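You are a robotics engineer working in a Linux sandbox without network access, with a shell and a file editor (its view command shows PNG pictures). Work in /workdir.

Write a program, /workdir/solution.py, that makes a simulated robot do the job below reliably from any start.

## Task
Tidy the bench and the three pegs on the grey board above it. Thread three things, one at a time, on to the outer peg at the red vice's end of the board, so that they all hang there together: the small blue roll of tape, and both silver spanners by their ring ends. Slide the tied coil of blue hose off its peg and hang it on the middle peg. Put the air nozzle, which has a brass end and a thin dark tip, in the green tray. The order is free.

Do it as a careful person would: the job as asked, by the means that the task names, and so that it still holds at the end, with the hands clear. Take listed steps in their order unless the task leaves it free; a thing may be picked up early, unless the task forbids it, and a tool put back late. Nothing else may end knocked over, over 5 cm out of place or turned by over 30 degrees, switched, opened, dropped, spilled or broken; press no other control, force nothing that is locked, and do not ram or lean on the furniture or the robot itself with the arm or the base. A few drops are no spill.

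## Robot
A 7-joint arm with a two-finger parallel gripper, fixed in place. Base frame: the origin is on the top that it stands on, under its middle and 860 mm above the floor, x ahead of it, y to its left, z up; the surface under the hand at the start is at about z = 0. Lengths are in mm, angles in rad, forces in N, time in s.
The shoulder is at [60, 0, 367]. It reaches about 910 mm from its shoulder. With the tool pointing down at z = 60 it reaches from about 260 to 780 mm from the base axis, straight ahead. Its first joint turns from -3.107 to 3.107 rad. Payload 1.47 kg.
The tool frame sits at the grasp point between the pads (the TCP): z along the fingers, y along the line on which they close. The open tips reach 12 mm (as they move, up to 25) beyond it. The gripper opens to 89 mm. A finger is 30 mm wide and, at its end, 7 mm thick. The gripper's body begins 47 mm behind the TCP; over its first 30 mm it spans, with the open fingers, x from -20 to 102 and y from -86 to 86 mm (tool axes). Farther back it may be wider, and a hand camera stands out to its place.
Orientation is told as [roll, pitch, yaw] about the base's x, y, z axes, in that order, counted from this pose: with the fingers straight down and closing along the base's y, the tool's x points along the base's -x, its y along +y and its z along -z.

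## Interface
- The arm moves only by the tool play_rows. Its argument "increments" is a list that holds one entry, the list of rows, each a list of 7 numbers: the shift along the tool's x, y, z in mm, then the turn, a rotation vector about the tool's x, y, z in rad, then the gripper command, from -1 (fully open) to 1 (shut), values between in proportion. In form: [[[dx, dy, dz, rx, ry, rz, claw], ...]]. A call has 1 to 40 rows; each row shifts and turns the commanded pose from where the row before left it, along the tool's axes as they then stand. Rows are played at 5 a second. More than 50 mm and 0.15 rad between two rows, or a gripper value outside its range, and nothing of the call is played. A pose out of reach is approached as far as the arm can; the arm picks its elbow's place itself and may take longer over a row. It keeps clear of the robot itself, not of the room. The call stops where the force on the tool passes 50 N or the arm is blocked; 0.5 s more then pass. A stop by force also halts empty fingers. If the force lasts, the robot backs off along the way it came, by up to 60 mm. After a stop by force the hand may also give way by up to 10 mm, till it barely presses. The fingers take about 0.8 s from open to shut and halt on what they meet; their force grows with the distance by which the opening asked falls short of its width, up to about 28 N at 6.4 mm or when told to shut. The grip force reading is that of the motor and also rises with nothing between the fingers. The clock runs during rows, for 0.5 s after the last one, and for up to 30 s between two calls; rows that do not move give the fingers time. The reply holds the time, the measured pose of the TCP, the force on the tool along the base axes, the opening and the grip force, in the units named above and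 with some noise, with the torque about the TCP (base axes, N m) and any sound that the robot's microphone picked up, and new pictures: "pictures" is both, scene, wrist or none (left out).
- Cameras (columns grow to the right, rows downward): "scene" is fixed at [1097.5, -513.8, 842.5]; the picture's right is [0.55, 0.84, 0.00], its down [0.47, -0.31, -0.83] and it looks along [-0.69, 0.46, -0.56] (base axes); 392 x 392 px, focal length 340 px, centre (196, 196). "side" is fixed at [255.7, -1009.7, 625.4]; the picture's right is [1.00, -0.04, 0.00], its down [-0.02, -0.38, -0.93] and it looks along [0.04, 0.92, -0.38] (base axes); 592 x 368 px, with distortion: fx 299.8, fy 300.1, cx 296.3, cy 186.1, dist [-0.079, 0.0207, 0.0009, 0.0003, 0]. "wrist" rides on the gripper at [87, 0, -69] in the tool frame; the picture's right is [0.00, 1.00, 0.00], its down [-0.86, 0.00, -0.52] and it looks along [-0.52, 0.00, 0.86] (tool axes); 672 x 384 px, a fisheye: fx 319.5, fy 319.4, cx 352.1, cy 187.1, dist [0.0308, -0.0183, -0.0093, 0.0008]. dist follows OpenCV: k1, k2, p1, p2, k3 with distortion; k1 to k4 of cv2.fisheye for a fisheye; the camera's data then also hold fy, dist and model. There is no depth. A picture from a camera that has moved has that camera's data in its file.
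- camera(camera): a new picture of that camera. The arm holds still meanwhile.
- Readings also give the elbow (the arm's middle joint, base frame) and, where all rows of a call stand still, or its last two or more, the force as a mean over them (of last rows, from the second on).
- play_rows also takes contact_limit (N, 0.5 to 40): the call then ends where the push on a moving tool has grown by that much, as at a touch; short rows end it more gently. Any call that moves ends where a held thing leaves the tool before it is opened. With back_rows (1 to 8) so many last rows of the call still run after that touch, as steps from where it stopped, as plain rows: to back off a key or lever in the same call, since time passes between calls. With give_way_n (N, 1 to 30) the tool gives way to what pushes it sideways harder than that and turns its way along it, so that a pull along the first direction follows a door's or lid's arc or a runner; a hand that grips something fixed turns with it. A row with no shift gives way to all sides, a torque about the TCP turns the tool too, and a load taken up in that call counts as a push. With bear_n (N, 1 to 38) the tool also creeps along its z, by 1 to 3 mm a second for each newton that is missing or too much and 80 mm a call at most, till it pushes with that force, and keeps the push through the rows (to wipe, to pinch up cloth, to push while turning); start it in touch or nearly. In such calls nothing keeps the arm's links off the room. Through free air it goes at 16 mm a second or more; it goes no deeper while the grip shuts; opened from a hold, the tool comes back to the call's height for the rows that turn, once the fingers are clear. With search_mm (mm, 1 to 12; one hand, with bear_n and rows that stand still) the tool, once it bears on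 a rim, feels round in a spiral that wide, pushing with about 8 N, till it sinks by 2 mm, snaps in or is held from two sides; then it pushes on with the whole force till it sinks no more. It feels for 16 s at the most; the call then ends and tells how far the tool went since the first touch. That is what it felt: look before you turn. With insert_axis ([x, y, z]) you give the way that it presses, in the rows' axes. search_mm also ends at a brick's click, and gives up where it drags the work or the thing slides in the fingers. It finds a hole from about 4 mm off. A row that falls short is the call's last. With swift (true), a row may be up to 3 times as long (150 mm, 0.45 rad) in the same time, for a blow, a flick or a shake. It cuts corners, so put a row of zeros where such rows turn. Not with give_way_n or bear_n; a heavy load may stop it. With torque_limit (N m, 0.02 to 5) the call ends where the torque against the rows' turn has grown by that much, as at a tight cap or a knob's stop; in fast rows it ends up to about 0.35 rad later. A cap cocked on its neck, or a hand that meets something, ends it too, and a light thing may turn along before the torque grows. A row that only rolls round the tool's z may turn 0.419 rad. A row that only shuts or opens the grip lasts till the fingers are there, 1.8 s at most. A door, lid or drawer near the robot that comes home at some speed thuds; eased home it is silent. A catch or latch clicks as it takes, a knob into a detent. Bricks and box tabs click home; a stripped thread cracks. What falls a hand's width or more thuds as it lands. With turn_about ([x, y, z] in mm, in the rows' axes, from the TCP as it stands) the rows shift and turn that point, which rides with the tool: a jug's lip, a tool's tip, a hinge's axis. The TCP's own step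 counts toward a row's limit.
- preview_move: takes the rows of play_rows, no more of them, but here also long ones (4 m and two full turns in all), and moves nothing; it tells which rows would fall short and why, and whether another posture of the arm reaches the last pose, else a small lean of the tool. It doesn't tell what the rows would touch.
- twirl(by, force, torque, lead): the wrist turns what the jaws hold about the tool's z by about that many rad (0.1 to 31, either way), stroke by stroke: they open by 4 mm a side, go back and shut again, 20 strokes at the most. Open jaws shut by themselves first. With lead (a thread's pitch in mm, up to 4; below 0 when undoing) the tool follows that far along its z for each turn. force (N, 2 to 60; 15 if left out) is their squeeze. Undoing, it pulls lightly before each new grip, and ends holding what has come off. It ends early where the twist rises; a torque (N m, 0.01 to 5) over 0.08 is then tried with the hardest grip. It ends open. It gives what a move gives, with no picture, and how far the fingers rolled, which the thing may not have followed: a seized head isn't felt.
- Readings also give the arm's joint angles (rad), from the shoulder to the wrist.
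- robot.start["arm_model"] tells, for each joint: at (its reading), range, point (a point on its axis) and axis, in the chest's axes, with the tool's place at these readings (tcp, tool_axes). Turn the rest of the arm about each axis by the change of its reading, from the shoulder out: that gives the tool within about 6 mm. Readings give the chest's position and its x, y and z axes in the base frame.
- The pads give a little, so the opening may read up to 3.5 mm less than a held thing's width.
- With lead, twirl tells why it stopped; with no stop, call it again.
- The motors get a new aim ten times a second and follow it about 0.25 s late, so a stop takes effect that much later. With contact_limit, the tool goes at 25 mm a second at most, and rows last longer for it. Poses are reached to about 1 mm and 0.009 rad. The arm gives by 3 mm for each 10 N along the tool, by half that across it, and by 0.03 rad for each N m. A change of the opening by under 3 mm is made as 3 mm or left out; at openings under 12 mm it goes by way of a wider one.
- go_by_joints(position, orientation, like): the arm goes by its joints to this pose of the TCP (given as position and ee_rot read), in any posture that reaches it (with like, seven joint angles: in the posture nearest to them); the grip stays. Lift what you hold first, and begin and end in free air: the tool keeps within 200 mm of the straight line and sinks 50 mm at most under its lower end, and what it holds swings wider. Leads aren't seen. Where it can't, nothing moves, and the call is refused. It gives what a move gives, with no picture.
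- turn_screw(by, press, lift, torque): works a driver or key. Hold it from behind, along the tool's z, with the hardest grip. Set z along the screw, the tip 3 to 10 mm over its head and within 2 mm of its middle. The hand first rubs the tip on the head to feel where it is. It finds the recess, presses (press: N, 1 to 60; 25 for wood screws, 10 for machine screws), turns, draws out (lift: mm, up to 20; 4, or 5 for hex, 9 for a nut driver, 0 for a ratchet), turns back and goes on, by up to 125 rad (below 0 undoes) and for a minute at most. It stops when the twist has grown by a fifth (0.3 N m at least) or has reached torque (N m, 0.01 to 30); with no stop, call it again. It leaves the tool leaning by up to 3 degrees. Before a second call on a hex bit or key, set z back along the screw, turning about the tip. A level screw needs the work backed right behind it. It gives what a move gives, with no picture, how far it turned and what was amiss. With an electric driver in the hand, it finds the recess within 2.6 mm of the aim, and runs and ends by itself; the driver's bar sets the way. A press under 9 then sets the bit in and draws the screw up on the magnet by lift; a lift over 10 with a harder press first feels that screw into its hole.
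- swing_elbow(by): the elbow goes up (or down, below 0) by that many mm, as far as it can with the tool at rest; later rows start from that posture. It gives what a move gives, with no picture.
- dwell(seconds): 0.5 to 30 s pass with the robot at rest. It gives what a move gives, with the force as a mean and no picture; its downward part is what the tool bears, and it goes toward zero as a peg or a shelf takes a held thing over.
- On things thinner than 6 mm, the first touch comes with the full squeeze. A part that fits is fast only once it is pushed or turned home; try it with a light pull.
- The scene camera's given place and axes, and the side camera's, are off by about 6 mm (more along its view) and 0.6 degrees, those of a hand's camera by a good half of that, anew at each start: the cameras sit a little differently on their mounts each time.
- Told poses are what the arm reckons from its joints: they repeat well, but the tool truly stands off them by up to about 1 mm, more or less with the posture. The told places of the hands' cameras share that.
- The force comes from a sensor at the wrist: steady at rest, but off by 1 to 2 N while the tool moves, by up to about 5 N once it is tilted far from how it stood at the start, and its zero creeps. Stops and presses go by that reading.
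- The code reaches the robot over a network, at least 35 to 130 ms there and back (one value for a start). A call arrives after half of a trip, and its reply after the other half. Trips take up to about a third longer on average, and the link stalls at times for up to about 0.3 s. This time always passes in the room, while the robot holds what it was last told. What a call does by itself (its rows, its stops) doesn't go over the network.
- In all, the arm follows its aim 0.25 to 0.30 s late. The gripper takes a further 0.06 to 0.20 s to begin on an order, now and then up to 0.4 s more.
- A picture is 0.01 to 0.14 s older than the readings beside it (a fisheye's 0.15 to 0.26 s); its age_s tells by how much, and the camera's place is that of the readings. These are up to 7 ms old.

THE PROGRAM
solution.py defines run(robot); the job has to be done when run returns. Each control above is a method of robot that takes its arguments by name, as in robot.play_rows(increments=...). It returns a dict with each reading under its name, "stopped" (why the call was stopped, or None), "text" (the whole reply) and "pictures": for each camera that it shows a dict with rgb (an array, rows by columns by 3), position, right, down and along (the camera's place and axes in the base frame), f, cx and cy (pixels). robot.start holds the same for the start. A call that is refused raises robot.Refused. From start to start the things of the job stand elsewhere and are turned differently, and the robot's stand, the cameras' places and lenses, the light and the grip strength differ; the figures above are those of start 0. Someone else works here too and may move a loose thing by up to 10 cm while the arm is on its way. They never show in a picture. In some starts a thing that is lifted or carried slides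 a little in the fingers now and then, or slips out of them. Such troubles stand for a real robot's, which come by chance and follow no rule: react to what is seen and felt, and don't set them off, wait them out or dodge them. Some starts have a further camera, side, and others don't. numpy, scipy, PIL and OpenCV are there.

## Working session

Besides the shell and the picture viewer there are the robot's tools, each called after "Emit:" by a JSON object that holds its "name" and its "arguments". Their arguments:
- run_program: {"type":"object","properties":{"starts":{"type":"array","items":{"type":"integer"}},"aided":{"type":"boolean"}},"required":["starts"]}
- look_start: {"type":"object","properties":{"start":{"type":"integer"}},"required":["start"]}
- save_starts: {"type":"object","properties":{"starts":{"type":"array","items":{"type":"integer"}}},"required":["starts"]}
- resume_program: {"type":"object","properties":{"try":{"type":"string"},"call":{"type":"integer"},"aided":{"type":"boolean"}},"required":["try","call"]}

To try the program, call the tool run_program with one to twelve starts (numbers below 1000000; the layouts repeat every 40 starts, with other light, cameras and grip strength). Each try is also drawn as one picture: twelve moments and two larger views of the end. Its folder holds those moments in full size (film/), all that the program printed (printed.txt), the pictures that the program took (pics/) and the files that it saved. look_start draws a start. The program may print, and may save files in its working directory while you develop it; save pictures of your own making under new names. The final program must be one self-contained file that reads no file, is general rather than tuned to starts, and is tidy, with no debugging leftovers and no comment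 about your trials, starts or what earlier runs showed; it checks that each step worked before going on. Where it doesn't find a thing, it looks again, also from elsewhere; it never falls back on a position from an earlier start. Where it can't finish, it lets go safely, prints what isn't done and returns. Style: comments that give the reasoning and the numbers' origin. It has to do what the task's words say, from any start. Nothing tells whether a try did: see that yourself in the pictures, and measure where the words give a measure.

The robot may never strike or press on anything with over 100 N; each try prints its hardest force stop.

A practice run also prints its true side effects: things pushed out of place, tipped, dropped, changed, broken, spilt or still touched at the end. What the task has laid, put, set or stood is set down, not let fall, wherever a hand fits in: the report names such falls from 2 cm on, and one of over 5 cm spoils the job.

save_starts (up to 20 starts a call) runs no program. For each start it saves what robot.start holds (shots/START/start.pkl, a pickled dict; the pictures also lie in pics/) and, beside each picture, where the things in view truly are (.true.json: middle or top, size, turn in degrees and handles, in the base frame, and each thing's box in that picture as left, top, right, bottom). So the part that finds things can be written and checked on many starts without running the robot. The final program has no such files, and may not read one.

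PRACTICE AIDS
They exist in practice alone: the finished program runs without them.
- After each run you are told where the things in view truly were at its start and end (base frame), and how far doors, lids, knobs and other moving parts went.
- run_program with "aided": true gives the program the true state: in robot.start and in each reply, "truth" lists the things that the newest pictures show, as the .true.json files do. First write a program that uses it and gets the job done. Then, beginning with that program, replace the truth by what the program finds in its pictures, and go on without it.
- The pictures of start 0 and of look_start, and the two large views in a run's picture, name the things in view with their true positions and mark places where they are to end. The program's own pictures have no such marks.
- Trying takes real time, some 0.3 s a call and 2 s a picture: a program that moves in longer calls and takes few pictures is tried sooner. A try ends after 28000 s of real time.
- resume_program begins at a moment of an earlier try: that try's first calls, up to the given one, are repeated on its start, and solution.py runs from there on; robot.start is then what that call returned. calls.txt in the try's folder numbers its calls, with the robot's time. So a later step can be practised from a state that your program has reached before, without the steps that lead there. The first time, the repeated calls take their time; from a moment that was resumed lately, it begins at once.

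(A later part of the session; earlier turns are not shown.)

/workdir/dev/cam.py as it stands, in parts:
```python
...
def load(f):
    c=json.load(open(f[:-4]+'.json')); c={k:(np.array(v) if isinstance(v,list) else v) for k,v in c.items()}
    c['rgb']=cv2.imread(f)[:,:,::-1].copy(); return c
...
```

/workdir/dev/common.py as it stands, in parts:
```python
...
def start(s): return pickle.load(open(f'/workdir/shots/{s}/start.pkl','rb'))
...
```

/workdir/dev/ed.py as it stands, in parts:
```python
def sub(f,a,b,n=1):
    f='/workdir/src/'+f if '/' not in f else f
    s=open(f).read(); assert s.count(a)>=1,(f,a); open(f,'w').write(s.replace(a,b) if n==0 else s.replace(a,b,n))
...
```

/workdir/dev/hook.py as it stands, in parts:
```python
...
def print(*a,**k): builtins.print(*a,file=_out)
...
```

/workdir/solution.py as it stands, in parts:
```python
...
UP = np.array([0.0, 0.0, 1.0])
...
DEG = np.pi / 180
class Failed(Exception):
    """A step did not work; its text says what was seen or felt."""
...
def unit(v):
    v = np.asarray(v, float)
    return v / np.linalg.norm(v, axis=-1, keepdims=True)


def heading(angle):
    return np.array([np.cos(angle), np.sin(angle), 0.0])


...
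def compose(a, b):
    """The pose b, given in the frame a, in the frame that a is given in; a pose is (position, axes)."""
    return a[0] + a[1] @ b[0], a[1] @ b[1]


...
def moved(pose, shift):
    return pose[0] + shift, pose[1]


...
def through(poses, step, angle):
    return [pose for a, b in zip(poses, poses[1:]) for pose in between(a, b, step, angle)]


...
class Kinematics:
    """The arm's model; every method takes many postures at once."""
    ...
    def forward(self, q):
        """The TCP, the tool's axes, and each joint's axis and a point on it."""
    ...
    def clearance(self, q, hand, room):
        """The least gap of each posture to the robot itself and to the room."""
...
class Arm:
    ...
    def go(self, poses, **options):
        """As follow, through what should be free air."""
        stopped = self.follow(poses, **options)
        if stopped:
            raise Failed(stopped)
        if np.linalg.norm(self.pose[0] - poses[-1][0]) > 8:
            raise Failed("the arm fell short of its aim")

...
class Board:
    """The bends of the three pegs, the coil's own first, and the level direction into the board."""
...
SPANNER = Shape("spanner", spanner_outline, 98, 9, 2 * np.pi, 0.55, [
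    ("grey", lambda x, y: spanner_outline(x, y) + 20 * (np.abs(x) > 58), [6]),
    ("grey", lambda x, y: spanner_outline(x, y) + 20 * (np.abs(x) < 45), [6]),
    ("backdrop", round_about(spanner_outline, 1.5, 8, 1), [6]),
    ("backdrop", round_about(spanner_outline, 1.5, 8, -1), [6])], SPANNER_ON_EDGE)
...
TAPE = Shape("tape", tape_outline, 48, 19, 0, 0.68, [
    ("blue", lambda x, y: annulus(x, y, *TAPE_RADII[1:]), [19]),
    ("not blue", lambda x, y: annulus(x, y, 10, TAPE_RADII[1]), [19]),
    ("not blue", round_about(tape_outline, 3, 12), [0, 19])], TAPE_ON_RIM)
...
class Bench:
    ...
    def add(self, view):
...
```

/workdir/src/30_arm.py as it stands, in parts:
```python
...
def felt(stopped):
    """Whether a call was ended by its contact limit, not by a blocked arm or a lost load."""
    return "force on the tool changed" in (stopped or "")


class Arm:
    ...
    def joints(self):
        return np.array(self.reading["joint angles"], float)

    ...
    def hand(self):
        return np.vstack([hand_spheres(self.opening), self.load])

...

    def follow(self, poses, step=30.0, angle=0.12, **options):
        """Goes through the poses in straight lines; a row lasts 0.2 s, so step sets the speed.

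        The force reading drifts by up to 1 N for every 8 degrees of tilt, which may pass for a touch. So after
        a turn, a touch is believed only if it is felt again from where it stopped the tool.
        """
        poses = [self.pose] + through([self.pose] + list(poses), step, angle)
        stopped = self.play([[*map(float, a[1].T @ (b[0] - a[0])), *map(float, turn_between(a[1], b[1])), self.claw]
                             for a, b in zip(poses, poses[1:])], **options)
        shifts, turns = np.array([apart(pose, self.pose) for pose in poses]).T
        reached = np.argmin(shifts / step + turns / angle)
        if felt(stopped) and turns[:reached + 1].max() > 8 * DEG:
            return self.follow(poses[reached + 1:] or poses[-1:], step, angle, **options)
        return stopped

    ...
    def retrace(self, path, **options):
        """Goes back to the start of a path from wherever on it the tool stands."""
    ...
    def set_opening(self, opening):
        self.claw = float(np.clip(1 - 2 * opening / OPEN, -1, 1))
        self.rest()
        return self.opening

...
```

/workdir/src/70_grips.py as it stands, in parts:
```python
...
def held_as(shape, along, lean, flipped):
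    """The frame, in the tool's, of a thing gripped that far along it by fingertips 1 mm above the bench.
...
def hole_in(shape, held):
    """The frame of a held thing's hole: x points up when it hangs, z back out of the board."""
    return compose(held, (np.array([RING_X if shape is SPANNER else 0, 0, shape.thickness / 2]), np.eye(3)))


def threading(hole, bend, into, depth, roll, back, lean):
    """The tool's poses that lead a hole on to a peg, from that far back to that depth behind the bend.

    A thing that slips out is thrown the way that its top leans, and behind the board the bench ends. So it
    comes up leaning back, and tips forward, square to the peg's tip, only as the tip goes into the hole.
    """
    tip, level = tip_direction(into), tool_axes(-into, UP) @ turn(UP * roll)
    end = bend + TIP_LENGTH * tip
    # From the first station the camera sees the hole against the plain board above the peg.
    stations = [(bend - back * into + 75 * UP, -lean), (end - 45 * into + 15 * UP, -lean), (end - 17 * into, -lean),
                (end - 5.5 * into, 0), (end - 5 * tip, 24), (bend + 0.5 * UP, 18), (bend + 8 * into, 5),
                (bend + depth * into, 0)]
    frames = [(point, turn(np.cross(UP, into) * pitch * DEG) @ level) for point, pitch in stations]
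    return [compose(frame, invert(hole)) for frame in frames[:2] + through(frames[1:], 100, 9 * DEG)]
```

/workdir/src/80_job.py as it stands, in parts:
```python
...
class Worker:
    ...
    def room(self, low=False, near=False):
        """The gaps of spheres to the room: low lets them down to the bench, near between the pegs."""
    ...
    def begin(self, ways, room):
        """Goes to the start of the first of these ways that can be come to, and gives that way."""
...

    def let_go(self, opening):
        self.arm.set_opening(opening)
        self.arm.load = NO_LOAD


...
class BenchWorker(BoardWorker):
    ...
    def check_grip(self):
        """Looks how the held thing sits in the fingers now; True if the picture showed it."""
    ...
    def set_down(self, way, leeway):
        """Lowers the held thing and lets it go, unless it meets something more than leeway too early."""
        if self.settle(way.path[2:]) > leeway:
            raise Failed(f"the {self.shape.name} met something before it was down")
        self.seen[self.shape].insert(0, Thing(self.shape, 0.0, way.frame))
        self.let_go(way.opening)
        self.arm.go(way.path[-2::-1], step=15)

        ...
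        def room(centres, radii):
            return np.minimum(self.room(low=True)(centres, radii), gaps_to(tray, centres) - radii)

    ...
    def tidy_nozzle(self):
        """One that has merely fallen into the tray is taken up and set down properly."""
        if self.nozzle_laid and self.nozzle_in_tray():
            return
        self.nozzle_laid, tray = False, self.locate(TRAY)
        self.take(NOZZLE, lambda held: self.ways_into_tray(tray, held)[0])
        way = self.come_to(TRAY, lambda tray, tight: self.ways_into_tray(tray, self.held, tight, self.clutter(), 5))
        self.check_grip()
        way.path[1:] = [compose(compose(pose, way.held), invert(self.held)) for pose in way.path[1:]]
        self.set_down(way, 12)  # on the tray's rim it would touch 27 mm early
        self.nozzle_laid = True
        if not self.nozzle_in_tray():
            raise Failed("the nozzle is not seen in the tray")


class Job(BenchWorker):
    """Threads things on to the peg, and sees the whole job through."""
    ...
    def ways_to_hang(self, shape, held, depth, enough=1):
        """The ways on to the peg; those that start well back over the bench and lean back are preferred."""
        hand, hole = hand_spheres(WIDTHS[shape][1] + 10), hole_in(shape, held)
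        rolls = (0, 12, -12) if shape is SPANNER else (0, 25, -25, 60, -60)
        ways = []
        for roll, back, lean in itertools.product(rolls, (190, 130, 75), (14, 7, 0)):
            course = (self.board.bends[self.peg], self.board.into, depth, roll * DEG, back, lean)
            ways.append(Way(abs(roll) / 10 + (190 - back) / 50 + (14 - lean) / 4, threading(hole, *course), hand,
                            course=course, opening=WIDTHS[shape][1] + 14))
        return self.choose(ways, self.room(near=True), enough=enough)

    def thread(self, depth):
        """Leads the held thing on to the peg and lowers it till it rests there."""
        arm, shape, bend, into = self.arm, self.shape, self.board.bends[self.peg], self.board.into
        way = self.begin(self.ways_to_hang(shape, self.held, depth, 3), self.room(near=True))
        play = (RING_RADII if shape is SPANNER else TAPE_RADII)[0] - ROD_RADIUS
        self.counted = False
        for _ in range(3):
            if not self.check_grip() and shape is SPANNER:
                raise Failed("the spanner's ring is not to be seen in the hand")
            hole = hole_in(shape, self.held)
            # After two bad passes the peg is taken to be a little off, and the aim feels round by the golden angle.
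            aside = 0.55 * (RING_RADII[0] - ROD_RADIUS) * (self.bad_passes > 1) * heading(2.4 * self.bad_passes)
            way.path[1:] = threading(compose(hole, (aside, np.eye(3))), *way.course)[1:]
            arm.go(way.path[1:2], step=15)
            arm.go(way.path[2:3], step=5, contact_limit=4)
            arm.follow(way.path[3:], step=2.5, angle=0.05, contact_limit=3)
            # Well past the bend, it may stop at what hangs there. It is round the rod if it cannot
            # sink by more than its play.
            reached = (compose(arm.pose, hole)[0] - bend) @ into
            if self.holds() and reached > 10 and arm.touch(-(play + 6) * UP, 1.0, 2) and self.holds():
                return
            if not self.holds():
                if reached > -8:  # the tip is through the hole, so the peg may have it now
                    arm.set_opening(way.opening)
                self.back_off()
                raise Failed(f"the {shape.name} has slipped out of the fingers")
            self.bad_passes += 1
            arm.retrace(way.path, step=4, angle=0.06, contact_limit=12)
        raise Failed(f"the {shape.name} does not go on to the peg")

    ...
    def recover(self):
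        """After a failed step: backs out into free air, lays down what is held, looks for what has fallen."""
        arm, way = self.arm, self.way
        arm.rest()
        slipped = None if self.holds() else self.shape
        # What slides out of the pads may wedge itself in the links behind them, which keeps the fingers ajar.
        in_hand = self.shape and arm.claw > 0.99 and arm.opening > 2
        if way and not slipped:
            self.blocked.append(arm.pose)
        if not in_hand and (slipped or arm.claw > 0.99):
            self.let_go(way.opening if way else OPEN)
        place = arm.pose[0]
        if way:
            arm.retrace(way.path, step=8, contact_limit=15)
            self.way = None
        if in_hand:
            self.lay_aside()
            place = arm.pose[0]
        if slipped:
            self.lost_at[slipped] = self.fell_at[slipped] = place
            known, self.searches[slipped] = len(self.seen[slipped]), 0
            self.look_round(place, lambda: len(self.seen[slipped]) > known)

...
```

Emit:
{"name": "resume_program", "arguments": {"try": "057_start1027", "call": 237}}

```text
start 1027: the program ran to its end; ended at 444 s after 5 calls; force stops 0; side effects: none; picture: runs/059_start1027/film.png
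truly, at the start (base frame, mm): insulating tape middle [281.0, 178.0, 10.0], turned 144.0 degrees; right peg top [502.0, -318.0, 463.0], turned -135.0 degrees; spanner middle [431.0, 205.0, 4.0], turned 89.0 degrees; spanner middle [310.0, -10.0, 4.0], turned 92.0 degrees; tied hose coil middle [730.0, -94.0, 405.0], turned -135.0 degrees; middle peg top [615.0, -205.0, 463.0], turned -135.0 degrees; brass air nozzle middle [431.0, -185.0, 7.0], turned 5.0 degrees; green pass tray middle [189.0, 88.0, 15.0], turned -46.0 degrees
truly, at the end (base frame, mm): insulating tape middle [281.0, 178.0, 10.0], turned 144.0 degrees; right peg top [502.0, -318.0, 463.0], turned -135.0 degrees; spanner middle [431.0, 205.0, 4.0], turned 89.0 degrees; spanner middle [310.0, -10.0, 4.0], turned 92.0 degrees; tied hose coil middle [618.0, -207.0, 405.0], turned -139.0 degrees; middle peg top [615.0, -205.0, 463.0], turned -135.0 degrees; brass air nozzle middle [191.0, 88.0, 11.0], turned 95.0 degrees; green pass tray middle [193.0, 88.0, 15.0], turned -44.0 degrees; gauge plunger middle [431.0, -64.0, 125.0], slid to -0.0 (shut 0.0, open 40.0); steel setting disc middle [445.0, 50.0, 5.0], turned -135.0 degrees; blue rag middle [74.0, -208.0, 3.0], its own corners [[67.0, -131.0, 1.0], [62.0, -134.0, 3.0], [64.0, -136.0, 5.0], [70.0, -134.0, 6.0]], 27% lying open; hex key middle [537.0, 311.0, 3.0], turned -127.0 degrees; throttle knob middle [619.0, 74.0, 41.0], turned to 90.0 degrees (shut -90.0, open 90.0); flat screwdriver middle [594.0, 184.0, 15.0], turned -132.0 degrees
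truly, parts that move: gauge plunger slides from 0 (shut) to 40 (open) mm: -0 at the start, -0 to -0 on the way, -0 at the end; throttle knob turns from -90 (shut) to 90 (open) degrees: 90 at the start, 90 to 90 on the way, 90 at the end
start [193.2  88.8  57.7] [-0.1, 0.06, 0.65, 3.09, 0.37, 0.26, 1.7] [122.2  25.  656.8] sh 26@11 up 40@(15, 0) stand 6@50 stopped in row 1: the arm was blocked (arm near the robot's 
elbow -60 [193.2  88.8  57.7] [2.01, 0.3, -1.2, 3.0, 1.13, 0.51, 1.18] [ 59.9 115.  641.8] sh 78@11 up 168@(15, 0) stand 6@50 
 up [193.7  88.5 116.8] [1.05, -0.5, -0.83, 3.11, -0.46, 0.69, 2.25] [  39.9 -114.   640.9] sh 59@11 up 124@(15, 0) stand 26@41 
 back [192.3  88.5  57.5] [1.74, 0.14, -1.0, 3.04, 0.88, 0.37, 1.36] [ 92.   76.1 653. ] sh 72@11 up 153@(15, 0) stand 5@50 
out 2 [195.4  89.2  57.8] [1.72, 0.15, -1.0, 3.03, 0.89, 0.37, 1.35] [ 92.9  76.9 652.9] sh 73@11 up 155@(15, 0) stand 7@50 
 up [195.6  88.3 138.2] [1.01, -0.64, -0.79, 3.09, -0.47, 0.85, 2.27] [  15.  -142.   625.1] sh 62@11 up 129@(15, 0) stand 34@40
```

```bash
cd /workdir && cat > dev/e.py <<'EOF'
exec(open('/workdir/dev/ed.py').read())
sub('30_arm.py','''    def follow(self, poses, step=30.0, angle=0.12, **options):''','''    def move_elbow(self):
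        """Brings the arm into another posture with the tool at rest; upward is the safer way, if it can go there."""
        height = self.reading["elbow"][2]
        for by in (50, -50):
            if self.reading["elbow"][2] < height + 10:
                self.reading = self.robot.swing_elbow(by=by)

    def follow(self, poses, step=30.0, angle=0.12, postures=3, **options):''')
sub('30_arm.py','''        a turn, a touch is believed only if it is felt again from where it stopped the tool.
''','''        a turn, a touch is believed only if it is felt again from where it stopped the tool. Folded up by its
        own column, the arm may get in its own way; it then goes on in another posture, up to so many in all.
''')
sub('30_arm.py','''        if felt(stopped) and turns[:reached + 1].max() > 8 * DEG:
            return self.follow(poses[reached + 1:] or poses[-1:], step, angle, **options)
''','''        remaining = poses[reached + 1:] or poses[-1:]
        if felt(stopped) and turns[:reached + 1].max() > 8 * DEG:
            return self.follow(remaining, step, angle, postures, **options)
        if "near the robot" in (stopped or "") and postures > 1:
            self.move_elbow()
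            return self.follow(remaining, step, angle, postures - 1, **options)
''')
sub('80_job.py','''    def let_go(self, opening):
        self.arm.set_opening(opening)''','''    def back_out(self):
        """Goes back along the way; it is enough to get as far as free air."""
        arm = self.arm
        try:
            arm.retrace(self.way.path, step=8, contact_limit=15)
            self.way = None
        except Failed:
            if arm.model.clearance(arm.joints[None], arm.hand(), self.room())[0] > 0:
                self.way = None
            elif not felt(arm.reading["stopped"]):  # the arm itself could not, so the next try differs in posture
                arm.move_elbow()
            raise

    def let_go(self, opening):
        self.arm.set_opening(opening)''')
sub('80_job.py','''        if way:
            arm.retrace(way.path, step=8, contact_limit=15)
            self.way = None
        if in_hand:''','''        if way:
            self.back_out()
        if in_hand:''')
sub('80_job.py','''        self.set_down(way, 12)  # on the tray's rim it would touch 27 mm early
        self.nozzle_laid = True
''','''        try:
            self.set_down(way, 12)  # on the tray's rim it would touch 27 mm early
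        finally:
            self.nozzle_laid = not self.shape  # also if only the way back has failed
''')
EOF
python3 dev/e.py && awk 'length>120{print FILENAME": "FNR": "length}' src/*.py; sh dev/mk.sh final; cp solution.py dev/final_060.py
cat > dev/throw.py <<'EOF'
import glob,re,sys,pickle,numpy as np
exec(open('/workdir/dev/final_060.py').read())
M=Kinematics(pickle.load(open('/workdir/shots/0/start.pkl','rb')))
num=lambda s:[float(x) for x in re.findall(r'-?\d+\.?\d*',s)]
for f in sorted(sum([glob.glob('/workdir/runs/%s_*/log.txt'%r) for r in sys.argv[1:]],[])):
    L=open(f).read().splitlines()
    for i,l in enumerate(L):
        if '! begin() Failed' in l and 'left the tool' in l and 'thread' in L[i+1] and 'spanner' in L[i+2]:
            sw=next((m for m in L[i-3:i] if 'SWING' in m),None); lg=next((m for m in L[i:i+8] if 'LETGO' in m),None)
            pg=[m for m in L[:i] if ' pegs ' in m]
            if not pg: continue
            p=num(pg[-1].split('pegs')[1]); bend=np.array(p[3:6]); into=heading(p[6]*DEG); ax=np.array([np.cross(into,UP),into,UP])
            r=next((m for m in L[i:] if ' round ' in m),''); at=np.array(num(re.search(r'round (\[[^\]]*\])',r).group(1)))
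            z=x=None
            if sw: T=M.forward(np.array(num(sw.split('got')[1])[:7]))[1][0]; z,x=T[:,2],T[:,0]
            elif lg: z=np.array(num(lg.split(' z ')[1]))/100
            old=[m for m in L[:i] if "'spanner'" in m][-1]
            g=lambda m:[np.array(num(t)[1:3]) for t in re.findall(r"'(\^?0\.\d\d \[[^\]]*\])",re.search(r"'spanner': \[(.*?)\], 'tape",m).group(1))]
            new=[q for q in g(r) if all(np.linalg.norm(q-o)>12 for o in g(old))]
            t0=float([m for m in L[:i] if '> thread' in m][-1][:6])
            print(f.split('/')[-2][:3],f.split('start')[1][:-8],'t%2.0f'%(float(l[:6])-t0),'at',(ax@(at-bend*[1,1,0])).round().astype(int),'z',None if z is None else (ax@z*100).round().astype(int),'x',None if x is None else (ax@x*100).round().astype(int),'fell',[(ax[:2,:2]@(q-at[:2])).round().astype(int).tolist() for q in new])
EOF
python3 dev/throw.py 035 044 047 050 052 057
```

```text
2095 solution.py
035 202 t26 at [ -33 -249  398] z [-14  90 -41] x [ 4 42 91] fell [[-9, 159]]
035 202 t13 at [ -25 -341  435] z [-14  97 -22] x [87 23 44] fell [[83, 155]]
035 202 t15 at [  16 -226  442] z None x None fell [[-75, -107]]
035 205 t 9 at [  25 -290  449] z [ 14  93 -33] x [28 28 92] fell [[29, 119]]
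035 205 t10 at [  44 -390  448] z [ 13  97 -21] x [ 0 22 98] fell [[14, 174]]
035 205 t16 at [  41 -205  481] z [28 95 12] x [ 14 -16  98] fell [[-81, -117]]
035 207 t20 at [   9 -140  883] z [65 70 29] x [-76  60  24] fell [[-32, 45]]
035 207 t24 at [   8 -218  473] z [ 0 99 12] x [ 31 -11  94] fell [[-10, 14]]
035 208 t10 at [   6 -196  500] z None x None fell [[3, -89]]
035 208 t12 at [   0 -198  476] z None x None fell []
044 215 t11 at [   0 -138  477] z None x None fell [[-3, -65]]
044 218 t12 at [  64 -332  422] z [ 19  96 -22] x [-10  24  96] fell [[-2, 174]]
047 226 t30 at [  42 -277  391] z [  5  90 -43] x [-17  43  89] fell [[-106, 314]]
047 226 t 6 at [  82 -262  399] z [ -9  52 -85] x [70 64 31] fell [[-39, -19]]
050 226 t 6 at [  11 -395  469] z [ 25  41 -88] x [80 43 42] fell [[-12, 26]]
050 243 t 7 at [ 109 -299  428] z None x None fell [[58, 117]]
057 1021 t27 at [  16 -223  464] z [  7  98 -21] x None fell []
057 1022 t16 at [  26 -347  393] z [-22  75 -63] x [ 97  21 -10] fell [[-51, 68]]
057 1028 t 4 at [  10 -370  347] z [-29  44 -85] x [-91  13  38] fell [[-9, 23]]
057 1028 t19 at [  47 -373  456] z [  3  93 -37] x [93 10 34] fell [[41, 19]]
```

```bash
cd /workdir && cat > dev/e.py <<'EOF'
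exec(open('/workdir/dev/ed.py').read())
sub('70_grips.py','''    A thing that slips out is thrown the way that its top leans, and behind the board the bench ends. So it
    comes up leaning back, and tips forward, square to the peg's tip, only as the tip goes into the hole.
''','''    A thing that slips out is thrown some 200 mm the way that its top leans, and behind the board the bench
    ends. So it is turned upright over the bench's middle, comes up leaning back, and tips forward, square to
    the peg's tip, only as the tip goes into the hole.
''')
sub('70_grips.py','''    # From the first station the camera sees the hole against the plain board above the peg.
    stations = [(bend - back * into + 75 * UP, -lean), (end - 45 * into + 15 * UP, -lean), (end - 17 * into, -lean),
                (end - 5.5 * into, 0), (end - 5 * tip, 24), (bend + 0.5 * UP, 18), (bend + 8 * into, 5),
                (bend + depth * into, 0)]
''','''    # From the second station the camera sees the hole against the plain board above the peg.
    stations = [(bend - back * into + 30 * UP, -lean), (bend - min(back, 160) * into + 75 * UP, -lean),
                (end - 45 * into + 15 * UP, -lean), (end - 17 * into, -lean), (end - 5.5 * into, 0),
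                (end - 5 * tip, 24), (bend + 0.5 * UP, 18), (bend + 8 * into, 5), (bend + depth * into, 0)]
''')
sub('70_grips.py','frames[:2] + through(frames[1:], 100, 9 * DEG)','frames[:3] + through(frames[2:], 100, 9 * DEG)')
sub('80_job.py','itertools.product(rolls, (190, 130, 75), (14, 7, 0))','itertools.product(rolls, (310, 240, 160, 80), (14, 7, 0))')
sub('80_job.py','(190 - back) / 50 + (14 - lean) / 4','(310 - back) / 90 + (14 - lean) / 4')
sub('80_job.py','''    def thread(self, depth):''','''    def look_at_hole(self, pose):
        """Finds how the load sits in the fingers; a ring that does not stand out there may do so a little lower."""
        for lower in (0, 40):
            self.arm.go([moved(pose, -lower * UP)], step=20)
            if self.check_grip() or self.shape is TAPE:  # the tape's hole is wide enough without
                return hole_in(self.shape, self.held)
        raise Failed("the spanner's ring is not to be seen in the hand")

    def thread(self, depth):''')
sub('80_job.py','''            if not self.check_grip() and shape is SPANNER:
                raise Failed("the spanner's ring is not to be seen in the hand")
            hole = hole_in(shape, self.held)
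''','''            hole = self.look_at_hole(way.path[1])
''')
sub('80_job.py','''            way.path[1:] = threading(compose(hole, (aside, np.eye(3))), *way.course)[1:]
            arm.go(way.path[1:2], step=15)
            arm.go(way.path[2:3], step=5, contact_limit=4)
            arm.follow(way.path[3:], step=2.5, angle=0.05, contact_limit=3)
''','''            way.path[2:] = threading(compose(hole, (aside, np.eye(3))), *way.course)[2:]
            arm.go(way.path[2:3], step=15)
            arm.go(way.path[3:4], step=5, contact_limit=4)
            arm.follow(way.path[4:], step=2.5, angle=0.05, contact_limit=3)
''')
sub('80_job.py','''            arm.retrace(way.path, step=4, angle=0.06, contact_limit=12)''','''            arm.retrace(way.path[1:], step=4, angle=0.06, contact_limit=12)''')
EOF
python3 dev/e.py && awk 'length>120{print FILENAME": "FNR": "length}' src/*.py; sh dev/mk.sh final
cat > dev/t3.py <<'EOF'
import pickle,json,glob,time,numpy as np
exec(open('/workdir/solution.py').read())
seen=set()
for s in range(40):
    st=pickle.load(open(f'/workdir/shots/{s}/start.pkl','rb')); T={}
    for f in glob.glob(f'/workdir/shots/{s}/**/*.true.json',recursive=True):
        d=json.load(open(f)); d=d if isinstance(d,list) else next(v for v in d.values() if isinstance(v,list))
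        for t in d: T[t['name']]=t
    if 'right peg' not in T or 'middle peg' not in T: continue
    a,b=(np.array(T[k]['top'],float) for k in ('middle peg','right peg'))
    if tuple(b) in seen: continue
    seen.add(tuple(b)); into=np.cross(UP,unit(b-a)); a,b=(p-30*into-3*UP for p in (a,b))
    class R: start=st
    J=Job(R); J.board=Board(np.array([2*a-b,a,b]),into); J.peg=2; out=[]; t=time.time()
    for sh,al,lean,d in ((SPANNER,20,0,52),(SPANNER,35,15,39),(SPANNER,5,-15,39),(SPANNER,20,30,52),(TAPE,0,0,21)):
        w=J.ways_to_hang(sh,held_as(sh,al,lean*DEG,0),d,3); out.append(w and '%d/%d/%d'%(w[0].course[-2],w[0].course[-1],round(w[0].course[-3]/DEG)))
    print(s,b.round()[:2],out,'%.0fs'%(time.time()-t))
EOF
python3 dev/t3.py
```

```text
2102 solution.py
0 [721.  57.] ['310/14/0', '240/14/0', '310/14/0', [], '310/14/0'] 2s
1 [420. 550.] ['310/14/0', '310/14/0', '310/14/0', [], '310/14/0'] 2s
2 [470. 550.] ['310/14/0', '310/14/0', '310/14/0', [], '310/14/0'] 2s
5 [570. 550.] ['310/14/0', '310/14/0', '310/14/0', [], '310/14/0'] 2s
10 [520. 550.] ['310/14/0', '310/14/0', '310/14/0', [], '310/14/0'] 2s
11 [ 550. -420.] ['240/14/0', '310/14/0', '310/14/0', [], '310/14/0'] 2s
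12 [757.  22.] ['310/14/0', '310/14/0', '310/14/0', [], '310/14/0'] 2s
17 [ 550. -570.] ['240/14/0', '310/14/0', '310/14/0', [], '310/14/0'] 2s
27 [ 481. -297.] ['80/14/0', '80/7/0', '80/14/0', [], '80/14/0'] 7s
34 [651. 128.] ['310/14/0', '310/14/0', '310/14/0', [], '310/14/0'] 2s
```

```bash
cd /workdir; ls; cat dev/mk.sh; wc -l src/*.py solution.py; ls -d runs/* 2>/dev/null | tail -5
```

```text
__pycache__
dev
pics
runs
shots
solution.py
src
start0
cd /workdir; if [ "$1" = final ]; then cat src/*.py > solution.py; else cat src/*.py dev/hook.py > solution.py; fi; python3 -m py_compile solution.py && wc -l solution.py
    97 src/10_head.py
   142 src/20_model.py
   221 src/30_arm.py
   120 src/40_view.py
   191 src/50_board.py
   369 src/60_bench.py
   207 src/70_grips.py
   755 src/80_job.py
  2102 solution.py
  4204 total
runs/057_start1027
runs/057_start1028
runs/057_start1029
runs/058_start1027
runs/059_start1027
```

```bash
cd /workdir; cat src/10_head.py src/30_arm.py
```

```text
"""Tidies the bench: moves the hose coil, hangs the spanners and the tape, puts the nozzle in the tray.

Everything is found with the hand's camera. Lengths are in mm, angles in rad unless a name or a
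comment says degrees, forces in N. The sizes of things were measured in rectified pictures.
"""
import heapq
import itertools

import cv2
import numpy as np
from scipy import ndimage, optimize
from scipy.spatial.transform import Rotation

UP = np.array([0.0, 0.0, 1.0])
TOOL_AT_ZERO = np.diag([-1.0, 1.0, -1.0])  # the tool's axes where roll, pitch and yaw read zero
DEG = np.pi / 180


class Failed(Exception):
    """A step did not work; its text says what was seen or felt."""


class Missing(Failed):
    """A thing was looked for everywhere and not found."""


# ---------------------------------------------------------------------------------- geometry

def unit(v):
    v = np.asarray(v, float)
    return v / np.linalg.norm(v, axis=-1, keepdims=True)


def heading(angle):
    return np.array([np.cos(angle), np.sin(angle), 0.0])


def bearing(v):
    return np.arctan2(v[1], v[0])


def turn(vector):
    return Rotation.from_rotvec(vector).as_matrix()


def turn_between(a, b):
    """The rotation vector, in the axes a, that brings a to b."""
    return Rotation.from_matrix(a.T @ b).as_rotvec()


def tool_axes(z, x):
    """The tool's axes (as columns) with the fingers along z and the camera on the side of x."""
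    z = unit(z)
    x = unit(x - z * np.dot(x, z))
    return np.column_stack([x, np.cross(z, x), z])


def roll_pitch_yaw(axes):
    """The tool's orientation as the robot takes it; the roll is what remains, so a level tool is no trouble."""
    m = axes @ TOOL_AT_ZERO
    yaw, pitch = bearing(m[:, 0]), np.arctan2(-m[2, 0], np.hypot(m[0, 0], m[1, 0]))
    rest = turn([0, -pitch, 0]) @ turn([0, 0, -yaw]) @ m
    return [float(np.arctan2(rest[2, 1], rest[1, 1])), float(pitch), float(yaw)]


def compose(a, b):
    """The pose b, given in the frame a, in the frame that a is given in; a pose is (position, axes)."""
    return a[0] + a[1] @ b[0], a[1] @ b[1]


def invert(pose):
    return -pose[1].T @ pose[0], pose[1].T


def moved(pose, shift):
    return pose[0] + shift, pose[1]


def apart(a, b):
    """The distance and the angle between two poses."""
    return np.linalg.norm(b[0] - a[0]), np.linalg.norm(turn_between(a[1], b[1]))


def between(a, b, step, angle):
    """Poses from a (left out) to b in a straight line, at most step and angle apart."""
    shift, spin = b[0] - a[0], turn_between(a[1], b[1])
    n = max(1, int(np.ceil(max(np.linalg.norm(shift) / step, np.linalg.norm(spin) / angle))))
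    return [(a[0] + shift * k / n, a[1] @ turn(spin * k / n)) for k in range(1, n + 1)]


def through(poses, step, angle):
    return [pose for a, b in zip(poses, poses[1:]) for pose in between(a, b, step, angle)]


def circle(centre, radius, e1, e2, n=48):
    a = np.arange(n)[:, None] * 2 * np.pi / n
    return centre + radius * (np.cos(a) * e1 + np.sin(a) * e2)


# ------------------------------------------------------------------------------------ moving

def felt(stopped):
    """Whether a call was ended by its contact limit, not by a blocked arm or a lost load."""
    return "force on the tool changed" in (stopped or "")


class Arm:
    """Moves the robot and remembers its last reading."""

    def __init__(self, robot):
        self.robot = robot
        self.reading = robot.start
        self.model = Kinematics(robot.start)
        self.random = np.random.default_rng(0)
        self.claw = -1.0
        self.load = NO_LOAD   # spheres round what the hand carries
        self.bumps = []       # where the tool was bound for when it met something in what seemed free air
        self.risk = None      # a function that gives the chance of losing a load that falls at these points

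    @property
    def pose(self):
        angles = Rotation.from_euler("xyz", self.reading["ee_rot"])
        return np.array(self.reading["position"], float), angles.as_matrix() @ TOOL_AT_ZERO

    @property
    def joints(self):
        return np.array(self.reading["joint angles"], float)

    @property
    def opening(self):
        return self.reading["width"]

    @property
    def force(self):
        return np.array(self.reading["force"], float)

    def hand(self):
        return np.vstack([hand_spheres(self.opening), self.load])

    def play(self, rows, **options):
        """Plays the rows; returns why they were stopped, or None."""
        for first in range(0, len(rows), 40):
            self.reading = self.robot.play_rows(increments=[rows[first:first + 40]], **options)
            if self.reading["stopped"]:
                return self.reading["stopped"]
        return None

    def move_elbow(self):
        """Brings the arm into another posture with the tool at rest; upward is the safer way, if it can go there."""
        height = self.reading["elbow"][2]
        for by in (50, -50):
            if self.reading["elbow"][2] < height + 10:
                self.reading = self.robot.swing_elbow(by=by)

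    def follow(self, poses, step=30.0, angle=0.12, postures=3, **options):
        """Goes through the poses in straight lines; a row lasts 0.2 s, so step sets the speed.

        The force reading drifts by up to 1 N for every 8 degrees of tilt, which may pass for a touch. So after
        a turn, a touch is believed only if it is felt again from where it stopped the tool. Folded up by its
        own column, the arm may get in its own way; it then goes on in another posture, up to so many in all.
        """
        poses = [self.pose] + through([self.pose] + list(poses), step, angle)
        stopped = self.play([[*map(float, a[1].T @ (b[0] - a[0])), *map(float, turn_between(a[1], b[1])), self.claw]
                             for a, b in zip(poses, poses[1:])], **options)
        shifts, turns = np.array([apart(pose, self.pose) for pose in poses]).T
        reached = np.argmin(shifts / step + turns / angle)
        remaining = poses[reached + 1:] or poses[-1:]
        if felt(stopped) and turns[:reached + 1].max() > 8 * DEG:
            return self.follow(remaining, step, angle, postures, **options)
        if "near the robot" in (stopped or "") and postures > 1:
            self.move_elbow()
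            return self.follow(remaining, step, angle, postures - 1, **options)
        return stopped

    def go(self, poses, **options):
        """As follow, through what should be free air."""
        stopped = self.follow(poses, **options)
        if stopped:
            raise Failed(stopped)
        if np.linalg.norm(self.pose[0] - poses[-1][0]) > 8:
            raise Failed("the arm fell short of its aim")

    def retrace(self, path, **options):
        """Goes back to the start of a path from wherever on it the tool stands."""
        def off(k):
            a, b = path[k][0], path[k + 1][0]
            share = np.clip((self.pose[0] - a) @ (b - a) / max((b - a) @ (b - a), 1e-6), 0, 1)
            return np.linalg.norm(a + share * (b - a) - self.pose[0])

        self.go(path[min(range(len(path) - 1), key=off)::-1], **options)

    def touch(self, shift, step, limit):
        """Creeps by that shift; True if it met something on the way."""
        return bool(self.follow([moved(self.pose, shift)], step=step, contact_limit=limit))

    def rest(self, **options):
        self.play([[0.0] * 6 + [self.claw]], **options)

    def set_opening(self, opening):
        self.claw = float(np.clip(1 - 2 * opening / OPEN, -1, 1))
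        self.rest()
        return self.opening

    def shut(self):
        """Shuts by 5 mm at a time: at full speed, a finger that rode up on something would strike a blow."""
        self.claw = 1.0
        self.play([[0.0] * 6 + [float(1 - 2 * opening / OPEN)] for opening in np.arange(self.opening - 5, 12, -5)]
                  + [[0.0] * 6 + [self.claw]])
        return self.opening

    def effort(self, a, b):
        """The lengths of straight lines in joint space; a load is kept over the open bench where that can be."""
        length = np.linalg.norm(b - a, axis=-1)
        if not len(self.load):
            return length
        risks = [self.risk(self.model.forward(a + share * (b - a))[0]) for share in np.arange(0.05, 1, 0.1)]
        return length * (1 + 12 * np.mean(risks, 0))

    def postures(self, poses, room, hand=None, clutter=None, seeds=120):
        """Ways to go through the poses in straight lines, best first.

        Each is (cost, posture at the first pose, posture at the last). They are solved at the last pose, the
        hardest one, and traced back from there.
        """
        model, hand = self.model, self.hand() if hand is None else hand
        q = self.random.uniform(model.low, model.high, (seeds, 7))
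        q[:seeds // 4] = np.clip(self.joints + self.random.normal(0, 0.4, (seeds // 4, 7)), model.low, model.high)
        q[0] = self.joints
        q, alive = model.inverse(poses[-1], q, 40)
        q = last = q[alive]
        (gap, slack), (jerk, crowded) = np.full((2, len(q)), np.inf), np.zeros((2, len(q)))
        for pose in [poses[-1]] + through(poses[::-1], 30, 0.12):
            if not len(q):
                return []
            before = q
            q, alive = model.inverse(pose, q, 4)
            gap = np.minimum(gap, model.clearance(q, hand, room))
            slack = np.minimum(slack, np.minimum(q - model.low, model.high - q).min(1))
            jerk = np.maximum(jerk, np.abs(q - before).max(1))  # large near a singular posture
            crowded = np.maximum(crowded, model.crowding(q, clutter))
            alive &= (gap > 0) & (slack > 1e-3)
            q, last, gap, slack, jerk, crowded = (x[alive] for x in (q, last, gap, slack, jerk, crowded))
        if not len(q):
            return []
        elbow_z = model.forward(q)[3][3][:, 2]
        cost = (0.25 * self.effort(self.joints, q) + np.maximum(0, 40 - gap) / 15 + crowded
                + 6 * np.maximum(0, 0.25 - slack) + 6 * np.maximum(0, jerk - 0.2) - elbow_z / 200)
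        return [(cost[i], q[i], last[i]) for i in np.argsort(cost) if model.wrist_margin(q[[i]]) > 0]

    def route(self, goal, room):
        """Postures that lead to the goal by straight lines in joint space, or None."""
        model, hand, here = self.model, self.hand(), self.joints

        def gaps(q):
            return np.minimum(model.clearance(q, hand, room), 20 + 100 * model.wrist_margin(q))

        ends = gaps(np.array([here, goal]))

        def free(a, b):
            q = np.linspace(a, b, int(np.abs(b - a).max() / 0.05) + 2)
            # 20 mm of gap are asked for, less only while leaving or nearing a tight end.
            need = np.minimum(20, np.minimum(ends[0] - 3 + 40 * np.abs(q - here).max(1),
                                             ends[1] - 3 + 40 * np.abs(q - goal).max(1)))
            return (gaps(q) > need).all()

        vias = here + self.random.uniform(0, 1, (600, 1)) * (goal - here)
        vias += self.random.normal(0, 1, (600, 7)) * self.random.uniform(0.15, 0.9, (600, 1))
        vias = np.clip(vias, model.low, model.high)
        efforts = 0.5 + self.effort(here, vias) + self.effort(vias, goal)  # a bend has to be worth its while
        direct = free(here, goal)
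        if direct:
            worthwhile = efforts < self.effort(here, goal)
            vias, efforts = vias[worthwhile], efforts[worthwhile]
        vias = vias[np.argsort(efforts)]
        vias = vias[gaps(vias) > 35] if len(vias) else vias
        leaving, nearing = [], []
        for via in vias[:60]:
            leaves, nears = free(here, via), free(via, goal)
            if leaves and nears:
                return [via, goal]
            leaving += [via] * bool(leaves)
            nearing += [via] * bool(nears)
        if direct:
            return [goal]
        for a, b in itertools.product(leaving[:6], nearing[:6]):
            if free(a, b):
                return [a, b, goal]
        return None

    def swing(self, goal):
        """Goes along a straight line in joint space; False if the arm refuses or strays from it.

        Over a long step go_by_joints may choose another posture and sweep wide, so the steps are short.
        Each takes about a second, so shorter ones still carry a load gently.
        """
        step = 0.2 if len(self.load) else 0.35
        for q in np.linspace(self.joints, goal, int(np.abs(goal - self.joints).max() / step) + 2)[1:]:
            tcp, tool = (x[0] for x in self.model.forward(q)[:2])
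            try:
                self.reading = self.robot.go_by_joints(position=tcp.tolist(), orientation=roll_pitch_yaw(tool),
                                                       like=q.tolist())
            except self.robot.Refused:
                return False
            if self.reading["stopped"]:
                if "left the tool" not in self.reading["stopped"]:  # so something stood in the way
                    self.bumps.append(tcp)
                raise Failed(self.reading["stopped"])
            if np.abs(self.joints - q).max() > 0.4:
                return False
        return True

    def travel(self, postures, room):
        """Goes to the first of these postures that a free route leads to; False if there is none."""
        for _, goal, _ in postures[:24:3]:
            route = self.route(goal, room)
            if route and all(self.swing(q) for q in route):
                return True
        return False
```

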